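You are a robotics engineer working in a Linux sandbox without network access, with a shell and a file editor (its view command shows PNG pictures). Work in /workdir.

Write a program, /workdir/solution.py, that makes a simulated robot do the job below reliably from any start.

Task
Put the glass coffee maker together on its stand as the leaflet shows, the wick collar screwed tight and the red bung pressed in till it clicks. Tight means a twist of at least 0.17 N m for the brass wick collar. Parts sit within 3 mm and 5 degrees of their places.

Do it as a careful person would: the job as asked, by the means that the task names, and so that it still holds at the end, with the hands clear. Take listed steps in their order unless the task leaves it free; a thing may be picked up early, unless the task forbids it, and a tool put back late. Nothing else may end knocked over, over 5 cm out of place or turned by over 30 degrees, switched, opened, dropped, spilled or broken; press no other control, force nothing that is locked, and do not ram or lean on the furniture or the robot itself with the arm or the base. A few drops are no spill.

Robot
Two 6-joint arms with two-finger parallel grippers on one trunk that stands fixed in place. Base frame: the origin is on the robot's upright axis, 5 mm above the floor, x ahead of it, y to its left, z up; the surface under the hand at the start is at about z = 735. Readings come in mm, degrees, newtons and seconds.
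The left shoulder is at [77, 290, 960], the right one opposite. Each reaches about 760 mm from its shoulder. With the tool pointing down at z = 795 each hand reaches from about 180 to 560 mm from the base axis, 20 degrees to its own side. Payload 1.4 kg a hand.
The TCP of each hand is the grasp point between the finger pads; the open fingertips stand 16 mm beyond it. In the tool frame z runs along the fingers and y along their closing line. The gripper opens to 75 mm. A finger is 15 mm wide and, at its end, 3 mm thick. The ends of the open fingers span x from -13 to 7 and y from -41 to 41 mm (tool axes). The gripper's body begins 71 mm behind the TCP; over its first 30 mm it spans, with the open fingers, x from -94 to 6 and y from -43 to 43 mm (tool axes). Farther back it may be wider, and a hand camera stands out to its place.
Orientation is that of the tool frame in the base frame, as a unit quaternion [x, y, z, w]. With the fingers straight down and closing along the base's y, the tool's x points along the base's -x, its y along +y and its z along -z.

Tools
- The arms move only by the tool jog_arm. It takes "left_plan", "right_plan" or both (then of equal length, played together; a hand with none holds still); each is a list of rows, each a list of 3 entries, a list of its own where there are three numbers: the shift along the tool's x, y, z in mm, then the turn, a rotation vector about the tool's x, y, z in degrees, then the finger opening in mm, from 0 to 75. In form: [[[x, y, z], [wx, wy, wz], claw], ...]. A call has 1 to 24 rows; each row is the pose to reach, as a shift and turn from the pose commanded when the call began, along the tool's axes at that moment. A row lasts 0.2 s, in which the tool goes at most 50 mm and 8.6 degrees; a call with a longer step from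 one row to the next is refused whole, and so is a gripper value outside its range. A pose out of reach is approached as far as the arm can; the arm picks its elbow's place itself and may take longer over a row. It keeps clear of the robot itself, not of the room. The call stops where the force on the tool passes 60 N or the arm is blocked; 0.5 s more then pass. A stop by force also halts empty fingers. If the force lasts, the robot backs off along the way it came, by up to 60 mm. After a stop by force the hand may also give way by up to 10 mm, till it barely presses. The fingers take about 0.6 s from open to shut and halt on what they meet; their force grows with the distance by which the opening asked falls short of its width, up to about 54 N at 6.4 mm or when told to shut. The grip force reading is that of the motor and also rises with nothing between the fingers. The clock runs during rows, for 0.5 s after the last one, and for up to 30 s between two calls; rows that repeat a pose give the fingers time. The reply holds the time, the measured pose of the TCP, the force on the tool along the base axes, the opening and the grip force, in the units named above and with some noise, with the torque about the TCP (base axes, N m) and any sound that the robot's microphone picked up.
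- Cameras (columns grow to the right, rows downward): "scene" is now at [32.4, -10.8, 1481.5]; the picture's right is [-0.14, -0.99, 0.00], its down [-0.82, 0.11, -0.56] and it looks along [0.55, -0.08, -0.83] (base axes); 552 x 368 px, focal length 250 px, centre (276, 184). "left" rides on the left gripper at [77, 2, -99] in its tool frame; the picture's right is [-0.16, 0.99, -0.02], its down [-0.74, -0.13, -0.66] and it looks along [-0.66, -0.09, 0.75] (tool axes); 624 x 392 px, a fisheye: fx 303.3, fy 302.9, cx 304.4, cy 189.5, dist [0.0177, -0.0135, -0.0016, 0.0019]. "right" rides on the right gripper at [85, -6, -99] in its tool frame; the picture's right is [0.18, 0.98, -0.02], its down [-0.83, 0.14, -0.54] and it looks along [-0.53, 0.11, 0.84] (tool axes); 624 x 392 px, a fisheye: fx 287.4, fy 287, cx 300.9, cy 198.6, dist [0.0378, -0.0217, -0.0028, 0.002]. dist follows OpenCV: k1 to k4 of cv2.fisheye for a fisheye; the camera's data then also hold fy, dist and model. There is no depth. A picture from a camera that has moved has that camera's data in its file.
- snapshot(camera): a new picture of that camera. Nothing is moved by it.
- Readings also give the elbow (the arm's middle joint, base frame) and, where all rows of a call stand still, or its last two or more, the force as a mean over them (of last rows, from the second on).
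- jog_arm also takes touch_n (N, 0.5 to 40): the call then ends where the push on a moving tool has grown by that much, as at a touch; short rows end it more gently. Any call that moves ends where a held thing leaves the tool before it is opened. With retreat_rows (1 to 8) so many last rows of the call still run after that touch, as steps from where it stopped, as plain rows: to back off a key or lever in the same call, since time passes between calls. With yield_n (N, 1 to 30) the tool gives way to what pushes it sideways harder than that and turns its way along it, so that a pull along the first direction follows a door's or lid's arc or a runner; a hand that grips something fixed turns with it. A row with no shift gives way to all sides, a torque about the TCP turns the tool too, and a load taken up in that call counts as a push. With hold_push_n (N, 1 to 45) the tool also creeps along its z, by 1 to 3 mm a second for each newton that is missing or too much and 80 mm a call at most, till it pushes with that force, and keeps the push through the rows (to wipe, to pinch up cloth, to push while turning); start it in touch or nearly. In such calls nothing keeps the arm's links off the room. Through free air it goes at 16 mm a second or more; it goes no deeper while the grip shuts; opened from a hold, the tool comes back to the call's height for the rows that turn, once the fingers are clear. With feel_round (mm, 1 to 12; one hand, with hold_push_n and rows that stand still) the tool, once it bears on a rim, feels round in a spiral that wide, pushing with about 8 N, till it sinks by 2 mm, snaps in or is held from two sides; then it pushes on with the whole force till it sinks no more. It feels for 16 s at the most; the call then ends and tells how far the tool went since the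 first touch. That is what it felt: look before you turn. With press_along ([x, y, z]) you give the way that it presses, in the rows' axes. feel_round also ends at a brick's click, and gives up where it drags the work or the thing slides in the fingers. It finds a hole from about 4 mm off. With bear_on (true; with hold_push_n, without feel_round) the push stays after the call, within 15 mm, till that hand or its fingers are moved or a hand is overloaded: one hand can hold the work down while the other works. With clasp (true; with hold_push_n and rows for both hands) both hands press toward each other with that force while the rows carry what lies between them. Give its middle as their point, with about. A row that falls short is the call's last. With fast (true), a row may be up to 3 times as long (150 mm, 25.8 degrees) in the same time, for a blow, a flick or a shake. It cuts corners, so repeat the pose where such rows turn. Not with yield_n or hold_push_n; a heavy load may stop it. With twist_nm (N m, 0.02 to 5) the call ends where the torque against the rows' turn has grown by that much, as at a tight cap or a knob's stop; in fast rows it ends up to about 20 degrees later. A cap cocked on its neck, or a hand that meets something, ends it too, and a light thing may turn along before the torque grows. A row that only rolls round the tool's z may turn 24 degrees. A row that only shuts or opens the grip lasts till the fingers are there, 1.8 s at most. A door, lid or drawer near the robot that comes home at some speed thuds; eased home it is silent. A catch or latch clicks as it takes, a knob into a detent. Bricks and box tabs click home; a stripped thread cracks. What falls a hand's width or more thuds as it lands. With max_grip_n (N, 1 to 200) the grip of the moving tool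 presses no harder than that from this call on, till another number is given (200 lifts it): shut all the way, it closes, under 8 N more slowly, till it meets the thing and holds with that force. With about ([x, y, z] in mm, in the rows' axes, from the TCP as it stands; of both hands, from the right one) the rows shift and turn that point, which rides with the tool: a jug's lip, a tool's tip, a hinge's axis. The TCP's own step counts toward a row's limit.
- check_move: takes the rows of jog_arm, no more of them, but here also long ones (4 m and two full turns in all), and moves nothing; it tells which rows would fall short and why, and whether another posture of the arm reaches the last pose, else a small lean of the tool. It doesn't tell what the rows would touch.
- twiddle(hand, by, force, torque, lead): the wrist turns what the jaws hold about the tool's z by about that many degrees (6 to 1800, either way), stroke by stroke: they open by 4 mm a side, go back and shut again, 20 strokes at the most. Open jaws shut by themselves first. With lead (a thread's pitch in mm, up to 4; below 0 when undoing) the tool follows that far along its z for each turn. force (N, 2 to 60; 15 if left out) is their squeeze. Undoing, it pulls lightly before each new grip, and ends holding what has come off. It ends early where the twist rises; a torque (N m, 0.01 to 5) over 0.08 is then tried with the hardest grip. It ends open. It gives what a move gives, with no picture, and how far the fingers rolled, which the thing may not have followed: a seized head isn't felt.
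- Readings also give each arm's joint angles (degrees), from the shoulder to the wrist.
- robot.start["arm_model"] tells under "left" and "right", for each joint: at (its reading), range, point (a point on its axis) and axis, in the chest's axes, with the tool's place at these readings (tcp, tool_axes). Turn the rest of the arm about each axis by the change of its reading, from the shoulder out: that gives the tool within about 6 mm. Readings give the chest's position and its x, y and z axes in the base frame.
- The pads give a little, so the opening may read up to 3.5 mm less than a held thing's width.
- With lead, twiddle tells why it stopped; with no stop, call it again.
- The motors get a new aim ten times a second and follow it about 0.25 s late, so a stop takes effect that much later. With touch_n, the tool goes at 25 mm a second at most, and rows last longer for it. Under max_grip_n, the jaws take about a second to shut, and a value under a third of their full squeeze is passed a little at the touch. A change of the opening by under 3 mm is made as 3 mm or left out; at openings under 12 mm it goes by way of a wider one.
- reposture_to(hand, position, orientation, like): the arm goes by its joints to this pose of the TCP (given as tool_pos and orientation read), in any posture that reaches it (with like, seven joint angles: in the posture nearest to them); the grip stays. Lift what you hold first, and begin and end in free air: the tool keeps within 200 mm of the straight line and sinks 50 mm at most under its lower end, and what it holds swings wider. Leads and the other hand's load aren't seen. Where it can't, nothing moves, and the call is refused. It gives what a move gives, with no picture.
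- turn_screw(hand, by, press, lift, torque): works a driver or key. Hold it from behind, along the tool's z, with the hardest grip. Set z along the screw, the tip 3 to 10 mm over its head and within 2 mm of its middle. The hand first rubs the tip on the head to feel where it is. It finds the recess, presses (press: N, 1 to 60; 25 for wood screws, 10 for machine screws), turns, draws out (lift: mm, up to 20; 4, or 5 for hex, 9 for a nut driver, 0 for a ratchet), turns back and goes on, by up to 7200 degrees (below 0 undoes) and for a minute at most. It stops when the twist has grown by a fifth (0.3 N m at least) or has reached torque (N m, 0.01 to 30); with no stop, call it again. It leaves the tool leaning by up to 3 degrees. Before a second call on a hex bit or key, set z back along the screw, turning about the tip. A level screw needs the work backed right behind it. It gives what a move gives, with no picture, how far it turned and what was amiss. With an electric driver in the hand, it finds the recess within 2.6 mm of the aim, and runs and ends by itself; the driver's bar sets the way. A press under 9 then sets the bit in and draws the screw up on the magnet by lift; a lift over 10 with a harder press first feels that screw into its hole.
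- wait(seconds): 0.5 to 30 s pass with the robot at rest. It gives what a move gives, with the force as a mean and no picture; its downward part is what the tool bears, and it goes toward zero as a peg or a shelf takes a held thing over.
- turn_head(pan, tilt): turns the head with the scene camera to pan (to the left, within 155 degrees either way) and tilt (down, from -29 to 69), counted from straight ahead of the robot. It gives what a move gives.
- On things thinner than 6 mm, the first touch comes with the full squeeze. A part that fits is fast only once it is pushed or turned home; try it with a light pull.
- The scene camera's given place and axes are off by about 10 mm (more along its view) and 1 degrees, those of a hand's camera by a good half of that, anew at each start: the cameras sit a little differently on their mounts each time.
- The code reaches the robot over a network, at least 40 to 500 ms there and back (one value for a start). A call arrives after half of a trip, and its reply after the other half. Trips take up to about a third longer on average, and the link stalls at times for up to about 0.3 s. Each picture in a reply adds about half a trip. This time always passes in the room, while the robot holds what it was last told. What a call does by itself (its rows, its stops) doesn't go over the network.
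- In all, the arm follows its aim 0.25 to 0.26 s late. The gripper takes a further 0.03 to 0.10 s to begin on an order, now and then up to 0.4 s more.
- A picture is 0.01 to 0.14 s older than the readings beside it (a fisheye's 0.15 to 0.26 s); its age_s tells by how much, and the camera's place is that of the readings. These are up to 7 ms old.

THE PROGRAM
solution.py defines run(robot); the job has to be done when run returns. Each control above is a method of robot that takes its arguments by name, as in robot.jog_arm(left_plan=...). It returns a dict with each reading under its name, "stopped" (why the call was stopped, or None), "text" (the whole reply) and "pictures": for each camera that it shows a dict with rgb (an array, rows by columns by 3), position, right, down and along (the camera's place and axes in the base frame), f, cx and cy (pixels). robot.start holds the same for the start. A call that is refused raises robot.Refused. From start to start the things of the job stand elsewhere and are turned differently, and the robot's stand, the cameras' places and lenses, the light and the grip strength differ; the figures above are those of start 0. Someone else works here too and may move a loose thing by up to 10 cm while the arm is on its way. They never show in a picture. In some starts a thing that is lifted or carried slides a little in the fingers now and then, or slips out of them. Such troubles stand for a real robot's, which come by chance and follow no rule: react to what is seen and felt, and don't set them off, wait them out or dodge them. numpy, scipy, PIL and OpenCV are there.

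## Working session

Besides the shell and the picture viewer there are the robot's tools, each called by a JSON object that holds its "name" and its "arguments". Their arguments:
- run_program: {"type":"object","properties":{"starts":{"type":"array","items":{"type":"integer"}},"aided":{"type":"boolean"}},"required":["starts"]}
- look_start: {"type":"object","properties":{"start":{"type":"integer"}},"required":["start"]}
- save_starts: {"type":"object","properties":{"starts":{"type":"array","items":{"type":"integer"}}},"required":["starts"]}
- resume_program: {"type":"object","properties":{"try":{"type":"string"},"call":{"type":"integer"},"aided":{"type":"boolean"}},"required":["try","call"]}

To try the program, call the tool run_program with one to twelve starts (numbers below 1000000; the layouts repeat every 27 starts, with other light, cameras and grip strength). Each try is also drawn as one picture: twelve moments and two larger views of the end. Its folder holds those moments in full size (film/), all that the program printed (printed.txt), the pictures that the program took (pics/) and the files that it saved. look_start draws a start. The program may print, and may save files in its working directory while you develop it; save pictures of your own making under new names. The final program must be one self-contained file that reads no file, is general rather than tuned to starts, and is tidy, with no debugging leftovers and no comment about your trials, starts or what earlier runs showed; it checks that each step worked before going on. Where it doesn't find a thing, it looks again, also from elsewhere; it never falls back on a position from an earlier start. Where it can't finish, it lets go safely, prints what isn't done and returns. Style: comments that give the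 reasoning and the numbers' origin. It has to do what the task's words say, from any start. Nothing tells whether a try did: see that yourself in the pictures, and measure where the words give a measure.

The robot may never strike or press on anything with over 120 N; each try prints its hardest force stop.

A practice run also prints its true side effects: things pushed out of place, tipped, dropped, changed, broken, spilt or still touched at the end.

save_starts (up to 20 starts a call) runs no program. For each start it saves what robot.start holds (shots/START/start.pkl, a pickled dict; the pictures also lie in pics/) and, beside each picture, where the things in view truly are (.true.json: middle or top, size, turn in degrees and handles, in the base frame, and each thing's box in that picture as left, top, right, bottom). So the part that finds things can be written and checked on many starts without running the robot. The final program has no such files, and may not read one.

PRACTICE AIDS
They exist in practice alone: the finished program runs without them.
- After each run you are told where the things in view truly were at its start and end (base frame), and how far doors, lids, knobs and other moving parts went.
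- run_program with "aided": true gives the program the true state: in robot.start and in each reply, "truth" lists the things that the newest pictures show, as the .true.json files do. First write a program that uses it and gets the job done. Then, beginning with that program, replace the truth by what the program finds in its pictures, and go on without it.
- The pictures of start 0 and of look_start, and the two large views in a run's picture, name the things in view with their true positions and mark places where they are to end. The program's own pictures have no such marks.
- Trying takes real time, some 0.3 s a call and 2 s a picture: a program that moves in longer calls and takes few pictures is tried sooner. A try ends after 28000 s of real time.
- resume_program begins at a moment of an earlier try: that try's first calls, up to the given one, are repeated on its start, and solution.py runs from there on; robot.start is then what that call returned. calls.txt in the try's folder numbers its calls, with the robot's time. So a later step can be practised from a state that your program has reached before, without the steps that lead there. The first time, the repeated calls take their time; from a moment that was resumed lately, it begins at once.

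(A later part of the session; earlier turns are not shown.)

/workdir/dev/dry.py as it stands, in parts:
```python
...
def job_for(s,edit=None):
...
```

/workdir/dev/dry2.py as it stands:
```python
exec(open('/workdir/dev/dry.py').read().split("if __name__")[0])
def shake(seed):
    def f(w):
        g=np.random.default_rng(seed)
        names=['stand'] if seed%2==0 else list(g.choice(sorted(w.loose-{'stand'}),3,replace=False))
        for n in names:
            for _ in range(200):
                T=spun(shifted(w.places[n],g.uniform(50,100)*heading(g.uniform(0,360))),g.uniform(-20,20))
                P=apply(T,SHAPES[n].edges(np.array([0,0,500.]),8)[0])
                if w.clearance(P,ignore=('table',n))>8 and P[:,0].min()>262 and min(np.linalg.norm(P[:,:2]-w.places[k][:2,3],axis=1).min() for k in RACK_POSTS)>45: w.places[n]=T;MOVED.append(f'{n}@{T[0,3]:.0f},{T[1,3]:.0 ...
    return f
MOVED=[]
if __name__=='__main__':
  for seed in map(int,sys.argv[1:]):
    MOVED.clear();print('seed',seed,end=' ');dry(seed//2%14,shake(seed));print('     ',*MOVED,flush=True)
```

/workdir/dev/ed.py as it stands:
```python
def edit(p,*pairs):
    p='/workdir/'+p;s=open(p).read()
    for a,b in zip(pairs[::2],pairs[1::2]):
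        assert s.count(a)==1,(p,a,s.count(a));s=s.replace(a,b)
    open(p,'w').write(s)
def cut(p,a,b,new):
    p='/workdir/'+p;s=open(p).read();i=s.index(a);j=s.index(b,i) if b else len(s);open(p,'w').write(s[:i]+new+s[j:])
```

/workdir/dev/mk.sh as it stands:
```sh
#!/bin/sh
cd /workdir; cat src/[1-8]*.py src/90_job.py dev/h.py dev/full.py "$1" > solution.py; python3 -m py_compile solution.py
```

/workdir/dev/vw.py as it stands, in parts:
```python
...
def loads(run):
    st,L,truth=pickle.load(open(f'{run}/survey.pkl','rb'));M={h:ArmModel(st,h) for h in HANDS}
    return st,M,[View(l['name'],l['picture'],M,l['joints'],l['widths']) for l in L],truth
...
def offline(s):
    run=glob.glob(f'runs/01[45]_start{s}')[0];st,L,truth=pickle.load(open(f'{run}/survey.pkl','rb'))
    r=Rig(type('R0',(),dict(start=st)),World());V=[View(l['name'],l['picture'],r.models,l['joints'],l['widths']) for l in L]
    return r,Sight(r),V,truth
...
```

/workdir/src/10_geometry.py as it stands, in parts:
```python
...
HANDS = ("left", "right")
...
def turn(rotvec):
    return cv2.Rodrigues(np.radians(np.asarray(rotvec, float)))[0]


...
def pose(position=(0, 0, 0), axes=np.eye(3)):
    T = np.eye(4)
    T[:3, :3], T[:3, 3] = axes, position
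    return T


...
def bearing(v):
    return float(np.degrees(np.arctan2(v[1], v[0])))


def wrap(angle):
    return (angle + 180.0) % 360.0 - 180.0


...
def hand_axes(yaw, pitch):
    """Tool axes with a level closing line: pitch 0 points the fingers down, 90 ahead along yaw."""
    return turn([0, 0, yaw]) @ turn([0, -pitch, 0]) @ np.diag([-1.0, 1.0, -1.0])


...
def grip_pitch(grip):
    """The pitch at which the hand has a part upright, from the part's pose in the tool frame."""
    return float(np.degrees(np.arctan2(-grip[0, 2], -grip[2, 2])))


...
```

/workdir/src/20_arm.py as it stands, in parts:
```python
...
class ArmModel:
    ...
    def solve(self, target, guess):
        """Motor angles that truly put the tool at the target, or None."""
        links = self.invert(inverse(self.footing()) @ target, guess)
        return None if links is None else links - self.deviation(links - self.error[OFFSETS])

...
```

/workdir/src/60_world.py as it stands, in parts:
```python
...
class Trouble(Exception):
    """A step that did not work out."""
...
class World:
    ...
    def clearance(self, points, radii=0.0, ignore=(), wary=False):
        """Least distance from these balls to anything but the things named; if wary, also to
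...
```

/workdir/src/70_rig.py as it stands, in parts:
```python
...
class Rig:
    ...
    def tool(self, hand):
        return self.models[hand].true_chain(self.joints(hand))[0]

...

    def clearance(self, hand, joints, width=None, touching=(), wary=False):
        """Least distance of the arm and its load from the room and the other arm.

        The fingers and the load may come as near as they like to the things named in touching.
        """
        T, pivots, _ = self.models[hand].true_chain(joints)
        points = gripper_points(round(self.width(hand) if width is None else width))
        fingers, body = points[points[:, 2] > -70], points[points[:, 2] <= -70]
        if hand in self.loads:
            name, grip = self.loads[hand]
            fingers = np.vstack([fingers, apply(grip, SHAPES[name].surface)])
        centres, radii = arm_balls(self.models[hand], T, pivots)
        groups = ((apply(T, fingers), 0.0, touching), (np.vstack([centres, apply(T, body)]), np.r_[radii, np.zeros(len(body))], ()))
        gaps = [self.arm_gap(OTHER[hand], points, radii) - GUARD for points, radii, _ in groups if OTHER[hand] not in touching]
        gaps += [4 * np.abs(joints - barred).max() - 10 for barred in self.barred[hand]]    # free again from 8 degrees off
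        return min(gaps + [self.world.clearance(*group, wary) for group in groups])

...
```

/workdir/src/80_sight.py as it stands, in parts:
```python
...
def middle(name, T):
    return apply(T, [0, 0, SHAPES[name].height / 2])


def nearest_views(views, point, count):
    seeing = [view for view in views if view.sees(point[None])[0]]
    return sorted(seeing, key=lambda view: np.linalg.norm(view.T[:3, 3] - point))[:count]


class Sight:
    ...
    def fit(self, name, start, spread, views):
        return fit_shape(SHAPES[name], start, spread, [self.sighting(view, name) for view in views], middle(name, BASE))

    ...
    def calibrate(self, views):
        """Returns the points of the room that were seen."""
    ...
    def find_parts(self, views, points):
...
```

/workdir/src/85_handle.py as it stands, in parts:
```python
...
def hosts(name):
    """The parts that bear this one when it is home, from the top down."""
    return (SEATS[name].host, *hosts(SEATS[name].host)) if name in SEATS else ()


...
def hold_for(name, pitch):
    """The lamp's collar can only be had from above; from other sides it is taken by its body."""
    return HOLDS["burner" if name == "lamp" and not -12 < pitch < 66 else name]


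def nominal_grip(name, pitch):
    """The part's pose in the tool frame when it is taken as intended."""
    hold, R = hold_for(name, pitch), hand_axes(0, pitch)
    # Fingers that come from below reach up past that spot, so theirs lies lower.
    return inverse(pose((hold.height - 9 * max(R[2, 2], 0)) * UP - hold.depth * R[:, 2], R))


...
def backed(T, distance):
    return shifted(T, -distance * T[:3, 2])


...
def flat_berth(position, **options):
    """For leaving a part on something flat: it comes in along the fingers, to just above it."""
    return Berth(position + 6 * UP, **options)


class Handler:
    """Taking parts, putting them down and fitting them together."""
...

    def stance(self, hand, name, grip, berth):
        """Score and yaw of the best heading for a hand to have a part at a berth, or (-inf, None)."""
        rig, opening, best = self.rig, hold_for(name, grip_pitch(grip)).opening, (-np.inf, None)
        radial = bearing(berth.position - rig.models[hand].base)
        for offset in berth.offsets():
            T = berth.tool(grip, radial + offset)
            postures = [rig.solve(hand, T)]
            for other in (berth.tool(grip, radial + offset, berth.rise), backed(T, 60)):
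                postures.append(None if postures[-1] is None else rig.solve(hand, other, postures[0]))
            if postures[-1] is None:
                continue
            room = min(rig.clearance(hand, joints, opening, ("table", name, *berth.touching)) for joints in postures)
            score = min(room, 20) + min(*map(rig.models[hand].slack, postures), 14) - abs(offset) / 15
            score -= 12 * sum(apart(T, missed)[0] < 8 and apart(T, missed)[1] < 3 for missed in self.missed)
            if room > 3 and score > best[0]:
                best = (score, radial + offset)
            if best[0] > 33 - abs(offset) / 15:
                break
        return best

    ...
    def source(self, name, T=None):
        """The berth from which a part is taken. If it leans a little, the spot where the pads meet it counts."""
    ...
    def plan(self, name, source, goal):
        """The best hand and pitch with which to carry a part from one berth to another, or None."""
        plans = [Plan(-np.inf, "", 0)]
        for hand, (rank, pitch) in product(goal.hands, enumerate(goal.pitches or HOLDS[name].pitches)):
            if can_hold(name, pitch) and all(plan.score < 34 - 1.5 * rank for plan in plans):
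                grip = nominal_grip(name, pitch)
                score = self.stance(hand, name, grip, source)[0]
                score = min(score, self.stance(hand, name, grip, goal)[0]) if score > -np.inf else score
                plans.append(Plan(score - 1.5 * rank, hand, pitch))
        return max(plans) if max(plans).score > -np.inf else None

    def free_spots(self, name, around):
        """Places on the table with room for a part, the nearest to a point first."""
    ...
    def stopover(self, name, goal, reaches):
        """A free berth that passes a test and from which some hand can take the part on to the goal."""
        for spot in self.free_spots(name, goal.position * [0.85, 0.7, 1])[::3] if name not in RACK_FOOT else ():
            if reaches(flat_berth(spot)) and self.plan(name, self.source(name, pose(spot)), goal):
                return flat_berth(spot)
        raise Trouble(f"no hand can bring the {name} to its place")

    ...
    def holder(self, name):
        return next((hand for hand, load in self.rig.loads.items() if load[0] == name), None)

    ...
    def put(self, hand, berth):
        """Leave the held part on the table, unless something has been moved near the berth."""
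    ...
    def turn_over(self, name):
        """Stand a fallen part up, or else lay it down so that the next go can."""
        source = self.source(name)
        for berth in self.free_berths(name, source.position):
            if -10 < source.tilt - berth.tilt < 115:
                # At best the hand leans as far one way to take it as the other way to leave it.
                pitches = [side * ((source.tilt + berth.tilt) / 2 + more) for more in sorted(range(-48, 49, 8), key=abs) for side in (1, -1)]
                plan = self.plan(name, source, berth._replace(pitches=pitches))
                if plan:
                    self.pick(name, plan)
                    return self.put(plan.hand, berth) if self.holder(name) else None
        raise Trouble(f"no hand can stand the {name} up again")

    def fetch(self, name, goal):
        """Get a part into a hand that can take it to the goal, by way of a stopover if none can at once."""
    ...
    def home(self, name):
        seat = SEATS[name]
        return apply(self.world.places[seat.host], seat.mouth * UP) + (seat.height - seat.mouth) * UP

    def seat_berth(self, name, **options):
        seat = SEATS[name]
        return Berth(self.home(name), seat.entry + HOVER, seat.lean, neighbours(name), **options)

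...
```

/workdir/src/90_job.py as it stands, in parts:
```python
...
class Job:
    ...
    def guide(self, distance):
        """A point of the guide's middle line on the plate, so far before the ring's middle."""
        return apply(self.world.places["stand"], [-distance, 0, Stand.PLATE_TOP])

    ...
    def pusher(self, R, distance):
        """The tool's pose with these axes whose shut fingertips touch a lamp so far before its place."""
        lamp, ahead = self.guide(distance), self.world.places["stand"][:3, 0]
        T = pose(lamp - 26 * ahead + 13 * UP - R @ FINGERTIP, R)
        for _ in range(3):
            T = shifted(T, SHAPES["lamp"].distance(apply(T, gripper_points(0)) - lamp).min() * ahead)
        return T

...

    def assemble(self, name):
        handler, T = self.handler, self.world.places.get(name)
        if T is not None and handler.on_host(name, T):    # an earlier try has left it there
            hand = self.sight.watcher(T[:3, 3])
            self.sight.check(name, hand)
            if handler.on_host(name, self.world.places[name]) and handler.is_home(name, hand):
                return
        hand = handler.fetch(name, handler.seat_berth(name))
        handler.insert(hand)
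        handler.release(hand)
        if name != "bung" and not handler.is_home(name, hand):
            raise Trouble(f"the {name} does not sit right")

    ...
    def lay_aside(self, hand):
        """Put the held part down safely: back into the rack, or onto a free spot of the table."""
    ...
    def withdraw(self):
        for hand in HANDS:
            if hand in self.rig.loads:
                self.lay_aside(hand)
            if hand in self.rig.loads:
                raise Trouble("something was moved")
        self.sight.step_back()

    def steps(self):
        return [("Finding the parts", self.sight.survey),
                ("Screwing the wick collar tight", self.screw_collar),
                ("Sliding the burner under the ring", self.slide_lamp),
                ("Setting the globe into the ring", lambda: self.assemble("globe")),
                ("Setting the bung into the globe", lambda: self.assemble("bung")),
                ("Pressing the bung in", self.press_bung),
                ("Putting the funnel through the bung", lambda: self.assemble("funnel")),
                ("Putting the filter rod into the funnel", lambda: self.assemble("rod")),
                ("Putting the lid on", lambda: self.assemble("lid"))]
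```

```bash
cd /workdir && sed -n '/^RESTS/,$p' src/45_parts.py | head -30; (for n in burner collar bung; do OMP_NUM_THREADS=1 timeout 180 python3 dev/dry3.py $n 0 6; done > v/f1.txt 2>&1 & for n in globe funnel rod; do OMP_NUM_THREADS=1 timeout 180 python3 dev/dry3.py $n 0 6; done > v/f2.txt 2>&1; wait); cut -c1-220 v/f1.txt v/f2.txt
```

```text
RESTS = {"stand": (), "collar": (0, 90, 144), "burner": (0, 90, 140, 180), "lamp": (0, 90, 119), "bung": (0, 66, 90, 180),
         "lid": (0, 139, 180), "globe": (0, 45, 77, 107), "funnel": (78, 89, 180), "rod": (94,)}
TOPPLING = 25.0    # from a smaller lean than this, each part that can stand drops onto its foot


def resting(name, spot, tilt, yaw=0.0):
    """The pose of a part that rests with its middle over a spot, its top tilted toward the yaw."""
    R = turn([0, 0, yaw]) @ turn([0, tilt, 0])
    points = SHAPES[name].surface @ R.T
    return pose(spot - [*points[:, :2].mean(0), points[:, 2].min()], R)
burner 0 [ 373. -303.] 180 6 gap 101 9s burner:r-135(26) put380,-260/90 burner:r46(13) put340,220
burner 1 [385. -52.] 140 -62 gap 36 18s burner:r-123(20) put360,-40/90 burner:r69(10) put360,-40/17 burner:l25(34) put380,200
burner 2 [381. 207.] 180 33 gap 72 21s burner:l-135(26) put380,200/90 burner:l-54(25) put380,200/17 burner:l25(34) put380,200
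burner 3 [364. 199.] 180 -150 gap 23 21s burner:l-135(26) put340,180/90 burner:l-54(24) put340,160/17 burner:l25(34) put340,180
burner 4 [438. 314.] 180 29 gap 10 12s burner:l-127(24) put380,260/90 burner:l53(11) put380,260 burner:l25(34) put380,220
burner 5 [518.  10.] 180 103 gap 27 27s burner:l-135(24) put380,40/90 burner:l-54(26) put380,40/17 burner:l25(34) put360,240
collar 0 [ 374. -303.] 144 6 gap 2 7s FAIL Trouble('no hand can stand the collar up again')
collar 1 [385. -52.] 90 -62 gap 47 48s collar:r-82(24) put360,-60/90 collar:r90(28) put360,-60/90 collar:r-45(13) put360,-60 collar:l15(32)
collar 2 [381. 208.] 144 33 gap 83 5s collar:l117(28) put380,200/90 collar:l53(10) put380,200 collar:l0(34)
collar 3 [363. 198.] 144 -150 gap 32 20s collar:l-117(26) put340,200/90 collar:l-62(12) put340,200/17 collar:l0(34)
collar 4 [439. 315.] 144 29 gap 26 13s collar:l176(-4) put380,240/144 collar:l117(28) put380,240/90 collar:l53(9) put380,240 collar:l0(33)
collar 5 [518.  11.] 144 103 gap 17 21s collar:l-117(24) put360,20/90 collar:l-54(26) put380,40/17 collar:l0(34)
bung 0 [ 373. -303.] 180 6 gap 105 48s bung:r-135(21) put380,-240/90 bung:r50(29)
bung 1 [384. -50.] 90 -62 gap 36 32s bung:r-94(14) put380,-20/66 bung:r66(16) put380,-20/17 bung:r36(34)
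bung 2 [381. 207.] 180 33 gap 184 47s bung:l-135(24) put380,200/90 bung:l50(29)
bung 3 [364. 199.] 180 -150 gap 110 44s bung:l-135(24) put380,200/90 bung:l50(29)
globe 0 [ 382. -302.] 107 6 gap 64 11s globe:r94(-7) put380,-260/17 globe:l50(34)
globe 1 [389. -59.] 77 -62 gap 27 3s globe:r-38(16) put360,0 globe:l50(34)
globe 2 [388. 212.] 107 33 gap 55 7s globe:l86(0) put480,220 globe:l50(34)
globe 3 [316. -43.] 107 172 gap 34 14s FAIL Trouble('no hand can stand the globe up again')
globe 4 [446. 319.] 107 29 gap 100 10s globe:l102(-12) RRT7/2.4s put400,260/17 globe:l50(34)
globe 5 [516.  19.] 107 103 gap 7 11s globe:l-62(19) put340,40/17 globe:l50(34)
funnel 0 [ 373. -303.] 180 6 gap 91 25s funnel:r129(13) put400,-260/78 funnel:r70(31)
funnel 1 [364. -13.] 89 -62 gap 1 4s funnel:l108(10) put380,80/78 funnel:l70(34)
funnel 2 [381. 207.] 180 33 gap 169 42s funnel:l129(20) put440,180/78 funnel:l70(34)
funnel 3 [364. 199.] 180 -150 gap 95 40s RRT8/2.2s funnel:l129(22) put440,220/78 funnel:l70(34)
funnel 4 [438. 314.] 180 29 gap 209 6s funnel:l129(18) put380,240/78 funnel:l70(34)
funnel 5 [518.  10.] 180 103 gap 17 11s funnel:l-121(19) w1 put360,40/78 funnel:l-86(20) w1 put380,60/78 funnel:l86(22)
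rod 0 [305. 207.] 94 -31 gap 43 3s rod:l94(28) put380,240/94 rod:l62(30)
rod 1 [438. 298.] 94 52 gap 231 2s rod:l94(28) put380,260/94 rod:l62(30)
rod 2 [ 371. -133.] 94 -67 gap 52 20s rod:r94(28) put360,-80/94 rod:r94(28) put360,-80/94 rod:r94(28) put360,-80/94 rod:r94(28) put360,-80/94 rod:r94(28) put360,-80/94 rod:r94(28) put360,-80/94 rod:r94(28) put360,-80/94 
rod 3 [ 457. -268.] 94 156 gap 16 5s FAIL Trouble('no hand can stand the rod up again')
rod 4 [322.  71.] 94 136 gap 48 6s rod:l-94(26) put360,60/94 rod:l94(28) put380,80/94 rod:l62(29)
rod 5 [517. 203.] 94 -174 gap 103 2s rod:l-94(26) put380,200/94 rod:l62(30)
```

```bash
cd /workdir && cat > dev/t31.py <<'EOF'
exec(open('/workdir/dev/dry2.py').read().split("\nif __name__")[0])
for seed in map(int,sys.argv[1:]):
    j=job_for(seed//2%14,shake(seed));w=j.world;r=j.rig;H=j.handler
    for n in ('collar','burner'): del w.places[n];w.loose.discard(n)
    print(seed,{n:T[:2,3].round().tolist() for n,T in w.places.items()},round(bearing(w.places['stand'][:3,0])))
    b=flat_berth(j.guide(52))
    for h in HANDS:
        radial=bearing(b.position-r.models[h].base)
        for p in (40,50,56):
            g=nominal_grip('lamp',p);out=[]
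            for off in range(-60,61,15):
                T=b.tool(g,radial+off);q=r.solve(h,T);q2=None if q is None else r.solve(h,backed(T,60),q)
                if abs(wrap(radial+off-bearing(w.places['stand'][:3,0])))<85: out.append(f'{radial+off:.0f}:'+('-' if q is None else '%.0f'%r.clearance(h,q,46,('table','lamp')))+'/'+('-' if q2 is None else '%.0f'%r.clearance(h,q2,46,('table','lamp'))))
            print(' ',h,p,*out)
EOF
python3 dev/t31.py 6 20 48; sed -n '/^class Stand/,/^SHAPES/p' src/45_parts.py src/40_shapes.py | head -50
```

```text
6 {'stand': [465.0, 75.0], 'bung': [433.0, 216.0], 'lid': [332.0, -242.0], 'funnel': [557.0, -297.0], 'globe': [570.0, 263.0], 'rod': [549.0, -208.0]} -23
  left 40 -90:-2/28 -75:-3/34 -60:-3/42 -45:3/48 -30:9/53 -15:9/53 0:2/48 15:-3/41 30:-3/34
  left 50 -90:-2/29 -75:-3/38 -60:-1/46 -45:5/52 -30:11/57 -15:11/41 0:5/32 15:-1/37 30:-3/37
  left 56 -90:-3/31 -75:-4/40 -60:1/48 -45:6/55 -30:13/53 -15:12/36 0:6/27 15:1/32 30:-4/40
  right 40 -12:8/42 3:1/40 18:-3/40 33:-3/33 48:-3/26
  right 50 -12:10/24 3:4/22 18:-3/35 33:-3/36 48:-1/27
  right 56 -12:11/21 3:5/19 18:-1/31 33:-3/38 48:-2/28
20 {'stand': [423.0, -2.0], 'bung': [428.0, -238.0], 'lid': [363.0, 182.0], 'funnel': [566.0, -281.0], 'globe': [503.0, 296.0], 'rod': [559.0, -192.0]} -34
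  left 40 -100:-2/28 -85:-3/35 -70:-3/42 -55:3/49 -40:10/54 -25:8/28 -10:2/13 5:-3/10 20:-3/16
  left 50 -100:-2/30 -85:-3/38 -70:-0/46 -55:6/53 -40:12/44 -25:11/14 -10:5/-3 5:-2/-8 20:-3/1
  left 56 -100:-3/31 -85:-3/41 -70:2/49 -55:7/55 -40:13/41 -25:12/11 -10:6/-7 5:0/-12 20:-3/-2
  right 40 -14:4/10 1:-3/10 16:-3/22 31:-2/28 46:-3/22
  right 50 -14:6/-2 1:0/-2 16:-3/11 31:-3/30 46:-3/22
  right 56 -14:7/-5 1:2/-5 16:-3/8 31:-3/32 46:-2/22
48 {'stand': [428.0, -57.0], 'bung': [428.0, -238.0], 'lid': [363.0, 182.0], 'funnel': [566.0, -281.0], 'globe': [503.0, 296.0], 'rod': [559.0, -192.0]} -19
  left 40 -92:-3/25 -77:-2/32 -62:-2/39 -47:0/46 -32:6/36 -17:11/17 -2:5/9 13:-2/11
  left 50 -92:-2/26 -77:-2/34 -62:-4/43 -47:3/50 -32:9/24 -17:14/1 -2:8/-9 13:2/-6
  left 56 -92:-2/27 -77:-3/36 -62:-2/45 -47:4/52 -32:10/21 -17:15/-2 -2:9/-13 13:3/-9
  right 40 -21:11/12 -6:7/7 9:0/14 24:-2/33 39:-2/32 54:-3/25
  right 50 -21:13/1 -6:9/-5 9:4/2 24:-4/22 39:-2/34 54:-2/26
  right 56 -21:15/-3 -6:10/-8 9:4/-1 24:-2/19 39:-3/37 54:-2/27
class Stand:
    """The stand, with its origin on the table under the ring's middle and x toward its post.

    The guide for the burner is a U of low rails that opens toward -x.
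    """

    PLATE_TOP = 14.0
    radius, height = 115.0, 90.0
    ring = Lathe([(29.5, 74.5), (37, 74.5), (37, 84), (30.5, 84)],
                 circles=[(37, 84), (37, 74.5), (30.5, 84), (29.5, 74.5)], walls=[(37, 74.5, 37, 84)])
    post = Lathe([(0, 13), (9, 13), (9, 20), (5.2, 23), (5.2, 86), (0, 90)], circles=[], walls=[(5.2, 25, 5.2, 72)])
    post_place = np.array([53.0, 0.0, 0.0])
    # Straight edges of the half with y > 0: plate's top and foot, rails' top and foot, lead-in.
    lines = np.array([(-97, 0, 13, -97, 40, 13), (-79, 58, 13, 55, 58, 13), (73, 40, 13, 73, 0, 13),
                      (-97, 0, 0, -97, 40, 0), (-79, 58, 0, 55, 58, 0),
                      (-20, 26.4, 19, 25, 26.4, 19), (26.5, 25, 19, 26.5, 0, 19),
                      (-20, 26.4, 13, 25, 26.4, 13), (26.5, 25, 13, 26.5, 0, 13), (-40, 31.5, 19, -24, 27.2, 19)], float)

    def distance(self, points):
        half = np.where([False, True, False], np.abs(points), points)
        return np.min([box_distance(points, [-12, 0, 6.5], [85, 58, 6.5], 18),
                       self.ring.distance(points), self.post.distance(points - self.post_place),
                       box_distance(points, [44, 0, 79], [8, 5, 4.5]),
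                       box_distance(half, [5, 30.5, 16], [28, 4.1, 3]), box_distance(half, [-33, 34, 16], [10, 4.5, 3]),
                       box_distance(points, [30, 0, 16], [3.5, 34, 3])], 0)

    def edges(self, eye, spacing):
        ring, post = self.ring.edges(eye, spacing), self.post.edges(eye - self.post_place, spacing)
        points, tangents = [ring[0], post[0] + self.post_place], [ring[1], post[1]]
        for line in np.vstack([self.lines, self.lines * [1, -1, 1, 1, -1, 1]]):
            count = int(np.linalg.norm(line[3:] - line[:3]) / spacing) + 1
            points.append(line[:3] + (np.arange(count)[:, None] + 0.5) / count * (line[3:] - line[:3]))
            tangents.append(np.tile(unit(line[3:] - line[:3]), (count, 1)))
        return np.vstack(points), np.vstack(tangents)


# All sizes are measured from close pictures of the parts, good to about half a millimetre.
GLOBE_BALL = arc(44.3, 42.5, 13.0, 81.0)
SHAPES = {
```

```bash
cd /workdir && python3 - <<'EOF'
exec(open('dev/ed.py').read())
edit('src/70_rig.py','''    def clearance(self, hand, joints, width=None, touching=(), wary=False):
        """Least distance of the arm and its load from the room and the other arm.
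''','''    def clearance(self, hand, joints, width=None, touching=(), wary=False, bare=False):
        """Least distance of the arm and, unless bare, its load from the room and the other arm.
''','''        if hand in self.loads:
            name, grip = self.loads[hand]
            fingers =''','''        if hand in self.loads and not bare:
            name, grip = self.loads[hand]
            fingers =''')
edit('src/85_handle.py','''    def stance(self, hand, name, grip, berth):
        """Score and yaw of the best heading for a hand to have a part at a berth, or (-inf, None)."""
        rig, opening, best = self.rig, hold_for(name, grip_pitch(grip)).opening, (-np.inf, None)
        radial = bearing(berth.position - rig.models[hand].base)
''','''    def stance(self, hand, name, grip, berth, later=False):
        """Score and yaw of the best heading for a hand to have a part at a berth, or (-inf, None).

        For later, it doesn't count what the hand holds and where the other arm is now.
        """
        rig, opening, best = self.rig, hold_for(name, grip_pitch(grip)).opening, (-np.inf, None)
        radial, touching = bearing(berth.position - rig.models[hand].base), ("table", name, *berth.touching, *HANDS * later)
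''','''rig.clearance(hand, joints, opening, ("table", name, *berth.touching)) for''','''rig.clearance(hand, joints, opening, touching, bare=later) for''',
'''                score = self.stance(hand, name, grip, source)[0]
                score = min(score, self.stance(hand, name, grip, goal)[0]) if''','''                score = self.stance(hand, name, grip, source, later=True)[0]
                score = min(score, self.stance(hand, name, grip, goal, later=True)[0]) if''',
'''            if -10 < source.tilt - berth.tilt < 115:
''','''            elsewhere = np.linalg.norm(berth.position - source.position) > 50
            if (-10 if elsewhere else 10) < source.tilt - berth.tilt < 115:
''')
edit('src/90_job.py','''    def assemble(self, name):
''','''    def make_way(self):
        """Bring the bung and the lid forward if the glassware, once on the stand, would shut the hands off from them."""
        handler, places = self.handler, self.world.places
        for name in ("bung", "lid"):
            if handler.holder(name):
                self.lay_aside(handler.holder(name))
            present = dict(places)
            try:
                for part in hosts(name)[-2::-1]:
                    places[part] = pose(handler.home(part))
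                goal = handler.seat_berth(name)
                if name in places and handler.plan(name, handler.source(name), goal):
                    continue
                berth = handler.stopover(name, goal, lambda berth: True)
            finally:
                places.update(present)
            handler.put(handler.fetch(name, berth), berth)
        if self.rig.loads:
            raise Trouble("something was moved")

    def assemble(self, name):
''','''                ("Setting the globe''','''                ("Making way for the glassware", self.make_way),
                ("Setting the globe''')
EOF
grep -n "^HANDS" src/*.py; cat src/55_search.py; cat dev/t_fit.py | head -20 | cut -c1-220; ls runs/014_start0 runs/015_start12 2>/dev/null
```

```text
src/10_geometry.py:12:HANDS = ("left", "right")


# ------------------------------------------------------ searching the table

TABLE_AREA = ((220, -560), (720, 520))    # all of the table that the hands reach
CELL, PLOT = 2.0, 4.0                     # mm per cell of the maps of edges, and of those of colour
PLOTS = np.dstack(np.meshgrid(*(np.arange(*ends, PLOT) for ends in zip(*TABLE_AREA)), 0.0, indexing="ij"))
# The circles (radius, height) by which each part is first picked out.
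MARKS = {"stand": [(37, 84), (30.5, 84)], "collar": [(15, 0), (15, 12.5)], "burner": [(26, 0), (26, 23.2), (10, 38)],
         "bung": [(22, 14.3), (22, 26.7), (8, 26.7)], "lid": [(38, 6.6), (38, 9.6)],
         "globe": [(44.3, 42.5), (21.2, 93), (21.2, 122.3), (17.7, 125)], "funnel": [(36.7, 199), (36.7, 207), (33, 207)],
         "lamp": [(26, 0), (26, 23.2), (15, 43)]}


class EdgeMaps:
    """The views laid onto level planes. At its own height a level circle is a circle in all of
    them and its edges add up; everything else lands somewhere different for each view."""

    def __init__(self, views, low, high):
        self.views, self.low, self.layers = views, np.array(low, float), {}
        self.coarse = np.ceil((np.array(high) - low) / (8 * CELL)).astype(int)

    def layer(self, height):
        """Mean edge direction per cell as a complex number at twice its angle, so that its sign drops out."""
        if height not in self.layers:
            x, y = self.low[:, None, None] + CELL * (8 * np.indices(self.coarse) + 3.5)
            total, count, size = 0, 0, tuple(8 * self.coarse[::-1])
            for view in self.views:
                local = apply(inverse(view.T), np.dstack([x, y, np.full_like(x, height)]))
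                pixels = cv2.resize(view.lens.project(local).astype(np.float32), size)
                seen = cv2.erode(cv2.remap(view.open.astype(np.float32), pixels, None, cv2.INTER_NEAREST), np.ones((3, 3)))
                colour = cv2.transform(sample(view.smooth, pixels), CHANNELS)
                gradient = cv2.Sobel(colour, -1, 0, 1, scale=0.125) + 1j * cv2.Sobel(colour, -1, 1, 0, scale=0.125)
                doubled = np.einsum("ijk,ijk->ij", gradient, gradient)
                total, count = total + seen * doubled / (np.abs(doubled) + FAINT_EDGE ** 2), count + seen
            self.layers[height] = total / (count + 0.1 * len(self.views))
        return self.layers[height]

    def score(self, name, foot):
        """How well the part's circles show round each cell, from 0 to 1."""
        total = 0
        for radius, height in MARKS[name]:
            offsets = np.arange(-(radius // CELL) - 3, radius // CELL + 4) * CELL
            place = offsets[:, None] + 1j * offsets
            ring = np.exp(-0.5 * ((np.abs(place) - radius) / 1.2) ** 2)
            kernel = ring * np.exp(2j * np.angle(place)) / ring.sum()
            layer = self.layer(3 * round((foot + height) / 3))
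            total = total + cv2.filter2D(layer.real, -1, kernel.real) + cv2.filter2D(layer.imag, -1, kernel.imag)
        return total / len(MARKS[name])

    def peaks(self, name, feet, count):
        """The best (score, position) pairs for a part whose foot is at one of these heights."""
        scores = np.array([self.score(name, foot) for foot in feet])
        best = scores.max(0)
        cells = np.argwhere(best == ndimage.maximum_filter(best, 9))
        cells = cells[np.argsort(-best[tuple(cells.T)])[:count]]
        return [(float(best[i, j]), np.r_[self.low + CELL * np.array([i, j]), feet[scores[:, i, j].argmax()]]) for i, j in cells]


def cover(views, table, top, known):
    """For each plot, the share of the views in which it shows neither the bare table nor one of the
    known (shape, pose) pairs. The table's colour is taken from the plots marked in top."""
    points, total, count = PLOTS + (table + 7) * UP, np.zeros(top.shape), 0.2 + 0.04 * len(views)
    for view in views:
        hidden = np.zeros(view.rgb.shape[:2], np.uint8)
        for shape, T in known:
            outline = apply(T, shape.edges(apply(inverse(T), view.T[:3, 3]), 4.0)[0])
            outline = view.pixels(outline[view.sees(outline)]).astype(np.int32)
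            if len(outline):
                cv2.fillConvexPoly(hidden, cv2.convexHull(outline), 1)
        pixels = view.pixels(points)
        seen = view.sees(points) & (sample(cv2.dilate(hidden, np.ones((9, 9))), pixels) == 0)
        if (seen & top).sum() > 100:
            colour = sample(view.smooth, pixels)
            # Grain and soft shadows stay under 0.06 on this scale, the dullest part is over 0.12.
            odd = np.linalg.norm((colour / np.median(colour[seen & top], 0) - 1) @ CHANNELS.T * [0.5, 1, 1], axis=-1)
            total, count = total + seen * np.clip(odd / 0.06 - 1, 0, 1), count + seen
    return total / count
exec(open('/workdir/dev/vw.py').read())
ims=[]
for s in (0,5):
    _,_,A=calv(f'runs/004_start{s}',f'runs/004_start{s}');_,_,B=calv(f'runs/005_start{s}',f'runs/004_start{s}')
    for n,sh in SHAPES.items():
        T=tpose(A[0].truth[n]);c=apply(T,[0,0,sh.height/2])
        for h in HANDS:
            vs=[v for v in A+B[12:] if v.name==h and v.sees(c[None])[0] and v.truth[n]['centre']==A[0].truth[n]['centre']];vs=sorted(vs,key=lambda v:np.linalg.norm(v.T[:3,3]-c))[:14]
            if len(vs)<4: continue
            t=time.time();f=fit_shape(sh,T,[8,8,6,0,0,0],[(v,I4,()) for v in vs]);t=time.time()-t
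            print(s,n,h,T[:3,3],'err',f.T[:3,3]-T[:3,3],'%.2f'%f.share,f.count,'d %.0f'%np.linalg.norm(vs[0].T[:3,3]-c),'%.2fs'%t)
runs/014_start0:
cal.pkl
calls.txt
film.png
printed.txt
solution.py
survey.pkl

runs/015_start12:
cal.pkl
calls.txt
film.png
printed.txt
solution.py
survey.pkl
```

```bash
cd /workdir && python3 - <<'EOF'
exec(open('dev/ed.py').read())
cut('src/90_job.py','''        for name in ("bung", "lid"):
            if handler.holder(name):''','''    def assemble(self''','''        for name in ("bung", "lid"):
            self.withdraw()
            present = dict(places)
            try:
                for part in hosts(name)[-2::-1]:
                    places[part] = pose(handler.home(part))
                goal = handler.seat_berth(name)
                if handler.plan(name, handler.source(name), goal):
                    continue
                berth = handler.stopover(name, goal, lambda berth: True)
            finally:
                places.update(present)
            handler.put(handler.fetch(name, berth), berth)
        self.withdraw()

''')
EOF
cat > dev/t32.py <<'EOF'
exec(open('/workdir/dev/vw.py').read())
for s in map(int,sys.argv[1:]):
    r,S,V,truth=offline(s);t=time.time();pts=S.calibrate(V);t1=time.time();S.find_parts(V,pts);w=r.world
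    out=[]
    for n,T in w.places.items():
        f=S.fit(n,T,[2,2,1,0,0,0],nearest_views(V,middle(n,T),10));out.append(f'{n} {f.share:.2f}/{f.count}')
    print(s,f'{t1-t:.0f}+{time.time()-t1:.0f}s',*out,'spots',len(S.rig and Handler(r,S).free_spots('burner',np.array([380,0,0]))),flush=True)
    cv2.imwrite(f'v/top{s}.png',(w.top[::-1,::-1]*255).astype(np.uint8))
import resource;print('peak MB',resource.getrusage(resource.RUSAGE_SELF).ru_maxrss/1024)
EOF
(OMP_NUM_THREADS=1 python3 dev/t32.py 0 1 2 3 4 5 6 > v/g1.txt 2>&1 & OMP_NUM_THREADS=1 python3 dev/t32.py 7 8 9 10 11 12 13 > v/g2.txt 2>&1; wait); cat v/g1.txt v/g2.txt
```

```text
0 7+37s lid 0.77/1187 bung 0.77/793 stand 0.71/3955 collar 0.83/494 funnel 0.57/1716 burner 0.54/1015 globe 0.63/1436 rod 0.77/388 spots 146
1 6+37s stand 0.72/3738 bung 0.79/740 collar 0.86/436 lid 0.74/1072 burner 0.56/1010 funnel 0.58/1600 globe 0.67/1390 rod 0.80/372 spots 144
2 5+36s stand 0.73/3871 bung 0.81/771 lid 0.77/1106 collar 0.78/480 burner 0.58/963 funnel 0.56/1932 globe 0.69/1496 rod 0.85/379 spots 226
3 5+37s stand 0.77/4171 bung 0.80/767 lid 0.77/1107 funnel 0.52/1778 burner 0.58/1049 collar 0.84/477 globe 0.64/1569 rod 0.77/377 spots 194
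4 5+36s stand 0.73/3870 bung 0.81/769 collar 0.78/473 lid 0.77/1120 funnel 0.59/1678 burner 0.60/1001 globe 0.69/1513 rod 0.83/349 spots 149
5 5+36s stand 0.70/3664 bung 0.77/789 lid 0.76/1140 collar 0.76/489 funnel 0.56/1959 burner 0.59/1018 globe 0.58/1586 rod 0.79/388 spots 179
6 6+38s stand 0.69/4361 bung 0.80/745 collar 0.82/495 lid 0.71/1191 burner 0.62/1066 funnel 0.59/1787 globe 0.67/1623 rod 0.77/369 spots 146
peak MB 415.33984375
7 6+38s stand 0.72/4048 bung 0.79/763 lid 0.78/1186 collar 0.82/481 burner 0.61/982 funnel 0.57/1898 globe 0.65/1666 rod 0.75/398 spots 147
8 5+37s stand 0.73/3938 bung 0.80/774 burner 0.63/1043 collar 0.83/476 funnel 0.56/1937 lid 0.75/1039 globe 0.67/1399 rod 0.80/386 spots 209
9 6+35s stand 0.79/3791 lid 0.74/1081 bung 0.81/486 funnel 0.52/1805 burner 0.61/983 collar 0.89/364 globe 0.64/1531 rod 0.83/396 spots 168
10 6+38s stand 0.74/4143 bung 0.82/760 lid 0.76/1148 funnel 0.62/1924 burner 0.58/954 collar 0.80/394 globe 0.67/1604 rod 0.83/384 spots 143
11 6+37s stand 0.66/4040 bung 0.75/738 funnel 0.57/1708 lid 0.67/1193 burner 0.59/1033 collar 0.74/421 globe 0.68/1556 rod 0.75/382 spots 170
12 6+36s stand 0.74/3933 bung 0.78/775 lid 0.74/1046 collar 0.83/477 funnel 0.52/1663 burner 0.55/1007 globe 0.64/1544 rod 0.75/380 spots 173
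13 6+37s stand 0.78/3983 lid 0.79/1160 bung 0.80/767 funnel 0.52/1865 collar 0.90/466 burner 0.59/1041 globe 0.64/1537 rod 0.86/350 spots 174
peak MB 448.0234375
```

```bash
cd /workdir && (OMP_NUM_THREADS=1 python3 dev/dry2.py 2 6 50 52 54 56 > v/e1.txt & OMP_NUM_THREADS=1 python3 dev/dry2.py 20 48 58 60 62 64 66 68 > v/e2.txt; wait); cat v/e1.txt v/e2.txt | sed 's/calls.*looks [0-9]*//' | cut -c1-250 | grep seed
```

```text
seed 2 1 [490. -89.] -13 35s  collar:l0(33) put320,-40 lamp:r50(24) push:l bung:r36(24) put320,-40 globe:l50(34) bung:r36(33) funnel:r70(34) rod:r44(34) drop1 lid:r44(31)
seed 6 3 [465.  75.] -23 32s  collar:l0(13) put320,-20 lamp:l50(25) push:l globe:l50(34) bung:l36(34) funnel:r70(34) rod:r44(34) drop1 lid:l44(34)
seed 50 11 [534. -18.] 12 31s  collar:l0(21) put340,-20 lamp:r50(25) push:l globe:l50(34) bung:r36(34) funnel:r70(34) rod:r44(34) drop1 lid:r44(33)
seed 52 12 [446. -69.] -15 35s  burner:l25(34) put400,180 collar:l0(29) put400,100 lamp:l50(26) push:l globe:l50(34) bung:r36(34) funnel:r70(34) rod:r44(34) drop1 lid:r44(34)
seed 54 13 [547. 135.] -9 34s  collar:l0(32) put360,100 lamp:l50(26) push:l globe:l50(34) bung:l36(29) funnel:r78(31) rod:l50(32) drop9 lid:l44(34)
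seed 56 0 [ 623. -128.] 42 33s  burner:r25(32) put340,220 collar:l0(28) put380,-80 lamp:r50(25) push:r globe:r50(34) bung:r44(32) funnel:r70(34) rod:r50(32) drop9 lid:r50(29)
seed 20 10 [423.  -2.] -34 41s  burner:l25(33) put360,320 collar:l0(25) put320,-100 lamp:l50(26) push:l globe:l50(34) bung:r36(34) RRT5/2.7s funnel:r70(34) RRT4/0.6s rod:r44(34) drop1 lid:r44(34)
seed 48 10 [428. -57.] -19 35s  burner:l25(33) put360,320 collar:l0(25) put320,80 lamp:l50(22) push:l globe:l50(34) bung:r36(34) funnel:r70(34) rod:r44(34) drop1 lid:r44(34)
seed 58 1 [ 557. -194.] -35 33s  collar:l0(33) put400,-60 lamp:l50(24) push:l globe:l66(30) bung:r36(33) funnel:r70(34) rod:r44(34) drop1 lid:r44(31)
seed 60 2 [598. -85.] 15 36s  collar:l0(19) put400,-80 lamp:r50(25) push:r globe:l58(31) bung:r44(32) funnel:r70(34) rod:r44(34) drop1 lid:r50(23)
seed 62 3 [506. -70.] -6 33s  collar:l0(30) put320,-40 lamp:l50(24) push:l globe:l50(34) bung:l44(32) funnel:r70(34) rod:r44(34) drop1 lid:l50(32)
seed 64 4 [396. -15.] 15 12s  burner:l25(32) put380,220 collar:l0(34) put320,120 lamp:r50(17) FAIL Sliding the burner under the ring: Trouble('no hand can push the burner in')
seed 66 5 [417. -85.] 4 36s  burner:l25(34) put360,240 collar:l0(32) put320,60 lamp:l50(16) push:l globe:l50(34) bung:l36(34) RRT8/2.5s funnel:r70(34) rod:r44(34) drop1 RRT6/1.3s lid:l44(34)
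seed 68 6 [560. -58.] 3 35s  collar:l0(34) put380,-40 lamp:r50(24) push:l globe:l50(34) RRT7/1.7s RRT4/0.5s bung:r36(34) funnel:r70(34) rod:r44(34) drop1 lid:r44(33)
```

```bash
cd /workdir && cat > dev/t33.py <<'EOF'
exec(open('/workdir/dev/dry2.py').read().split("\nif __name__")[0])
for seed in map(int,sys.argv[1:]):
    j=job_for(seed//2%14,shake(seed));w=j.world;rig=r=j.rig;H=j.handler
    for n in ('collar','burner'): del w.places[n];w.loose.discard(n)
    w.places['lamp']=pose(j.guide(52));distance=52
    for hand,pitch,roll in product(HANDS,(32,40,48,56,64),(-110,-90,-70,70,90,110)):
        out=[]
        for yaw in range(-60,61,15):
            R = hand_axes(bearing(w.places["stand"][:3, 0]) + yaw, pitch) @ turn([0, 0, roll])
            first, last = j.pusher(R, distance + 8), j.pusher(R, -2)
            natural = rig.solve(hand, first @ pose(axes=turn([0, 0, -roll])), slack=-8)
            postures = [None if natural is None else rig.solve(hand, first, natural + [0, 0, 0, 0, 0, -roll])]
            for T in (last, backed(first, 50)):
                postures.append(None if postures[-1] is None else rig.solve(hand, T, postures[0]))
            if postures[0] is not None: out.append(f'{yaw}:'+'/'.join('-' if q is None else '%.0f'%rig.clearance(hand,q,0,('lamp',)) for q in postures))
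        if out: print(hand,pitch,roll,*out)
EOF
python3 dev/t33.py 64
```

```text
left 32 -110 -60:12/-4/39
left 32 -90 -60:-5/-3/33 -45:3/-3/29
left 32 -70 -60:-17/-3/18 -45:-15/-1/18 -30:-5/-3/18
left 32 70 -60:10/-4/17 -45:12/-0/21 -30:12/1/23 -15:12/1/22 0:12/-1/27 15:4/-2/33 30:-2/-3/33 45:-0/-/-
left 32 90 -60:-5/-3/-1 -45:-0/-0/-1 -30:13/2/4 -15:13/2/21 0:13/2/24 15:13/2/33 30:13/0/48
left 32 110 -60:-8/1/-15 -45:-12/2/-17 -30:-6/2/-16 -15:10/2/-4 0:12/2/12 15:12/1/31 30:12/1/43
left 40 -110 -60:9/3/22
left 40 -90 -60:-15/-1/17 -45:-8/4/10
left 40 -70 -60:-23/-2/-2 -45:-24/-2/-2 -30:-15/-1/-2
left 40 70 -60:2/3/2 -45:11/6/4 -30:11/7/6 -15:11/6/6 0:5/5/6 15:-8/4/17 30:-12/-1/-
left 40 90 -60:-11/4/-17 -45:-8/6/-17 -30:0/8/-7 -15:9/8/4 0:12/8/6 15:12/8/12 30:10/7/-
left 40 110 -60:-12/5/-25 -45:-18/7/-29 -30:-13/8/-25 -15:-5/8/-19 0:3/8/-3 15:11/7/11 30:11/7/-
left 48 -110 -60:-5/10/12
left 48 -90 -60:-22/6/-2 -45:-18/10/-2
left 48 -70 -60:-28/-2/-23 -45:-30/0/-23 -30:-23/6/-23
left 48 70 -60:-6/9/-10 -45:-4/11/-9 -30:-2/11/-14 -15:1/11/-14 0:-5/11/-9 15:-17/10/-2
left 48 90 -60:-16/10/-27 -45:-17/12/-27 -30:-16/12/-25 -15:-13/12/-15 0:-5/12/-13 15:2/12/0
left 48 110 -60:-25/10/-37 -45:-25/11/-44 -30:-25/11/-41 -15:-25/11/-37 0:-21/11/-15 15:0/11/-3
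left 56 -110 -60:-14/8/-7
left 56 -90 -60:-28/12/-22 -45:-25/12/-22
left 56 -70 -60:-31/0/-47 -45:-34/6/-47 -30:-28/10/-47
left 56 70 -60:-20/10/-24 -45:-21/10/-23 -30:-21/10/-26 -15:-21/10/-25 0:-15/10/-23 15:-25/10/-23
left 56 90 -60:-33/6/-40 -45:-33/7/-43 -30:-33/5/-37 -15:-33/12/-27 0:-28/12/-25 15:-9/12/-26
left 56 110 -60:-44/-7/-46 -45:-46/-6/-58 -30:-46/-3/-58 -15:-46/3/-43 0:-39/10/-37 15:-13/9/-41
left 64 -90 -45:-31/-13/-45
left 64 -70 -60:-33/7/- -45:-37/-0/-71 -30:-38/-4/-71
left 64 70 -60:-41/-12/-35 -45:-41/-11/-38 -30:-41/-2/-36 -15:-41/8/-45 0:-36/10/-45 15:-30/10/-
left 64 90 -60:-48/-27/-53 -45:-54/-24/-59 -30:-54/-16/-52 -15:-54/0/-48 0:-41/12/-48 15:-18/11/-
left 64 110 -60:-51/-40/- -45:-67/-38/-61 -30:-68/-29/-61 -15:-66/-14/-61 0:-49/-2/-61 15:-22/-2/-
right 32 -110 -60:12/-4/39 -45:12/-1/29 -30:12/1/12
right 32 -90 -60:13/-3/40 -45:13/-3/29 -30:13/0/22 -15:13/2/21 0:13/2/5 15:2/2/-1 30:-3/2/-1 45:1/-0/-1
right 32 -70 -60:-1/-3/24 -45:5/-1/24 -30:12/-3/25 -15:12/-2/21 0:12/-1/23 15:12/1/22 30:12/1/18 45:9/-0/18 60:12/-4/21
right 32 70 0:8/-1/15 15:-1/-2/15 30:-3/-3/15 45:3/-1/16 60:12/-3/24
right 32 90 60:13/-3/35
right 40 -110 -60:11/3/22 -45:11/6/10 -30:2/7/-4
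right 40 -90 -60:6/-1/26 -45:12/4/10 -30:12/7/6 -15:9/8/4 0:2/8/-6 15:-6/8/-17 30:-10/8/-17 45:-3/6/-9
right 40 -70 -60:-8/-2/8 -45:-4/-2/8 -30:8/-1/6 -15:11/4/4 0:11/5/6 15:11/6/5 30:4/7/2 45:3/6/5 60:11/3/9
right 40 70 0:-2/5/-3 15:-10/4/-3 30:-10/-1/-3 45:-1/-2/-3 60:12/-2/10
right 40 90 60:12/-1/21
right 48 -110 -60:11/10/12 -45:-3/11/-6 -30:-22/11/-15 -15:-25/11/-37
right 48 -90 -60:-2/6/11 -45:5/10/-2 -30:-7/12/-15 -15:-14/12/-15 0:-14/12/-25 15:-15/12/-25 30:-14/12/-25 45:-6/12/-19
right 48 -70 -60:-14/-2/-11 -45:-12/0/-11 -30:-2/6/-11 -15:-0/10/-14 0:-2/11/-14 15:-2/11/-8 30:-3/11/-9 45:-2/11/-9 60:9/9/2
right 48 70 0:-9/11/-23 15:-17/10/-23 30:-15/6/-23 45:-4/0/-23 60:11/-2/5
right 56 -110 -60:9/8/-7 -45:-17/8/-38 -30:-41/8/-37 -15:-46/5/-42
right 56 -90 -60:-9/12/-7 -45:-8/12/-24 -30:-31/12/-25 -15:-33/12/-27 0:-33/7/-37 15:-33/6/-41 30:-33/4/-38 45:-15/12/- 60:8/-/-
right 56 -70 -60:-19/0/-31 -45:-18/6/-31 -30:-17/10/-31 -15:-21/10/-31 0:-21/10/-25 15:-21/10/-22 30:-18/10/-21 45:-6/10/- 60:7/10/-4
right 56 70 0:-15/10/-45 15:-22/10/- 30:-19/10/-45 45:-7/6/-27 60:10/0/3
right 56 90 60:9/12/-1
right 64 -110 -45:-26/-2/-58 -30:-51/-2/-61 -15:-65/-17/-61
right 64 -90 -45:-19/11/-50 -30:-44/11/-48 -15:-54/-4/-48 0:-54/-18/-50 15:-54/-26/-57
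right 64 -70 -45:-23/10/-53 -30:-38/10/-53 -15:-41/7/-41 0:-41/-5/-36 15:-41/-12/-36
right 64 70 -15:-41/2/- 0:-36/-8/-61 45:-8/10/-30 60:10/7/2
right 64 90 60:8/11/-3
```

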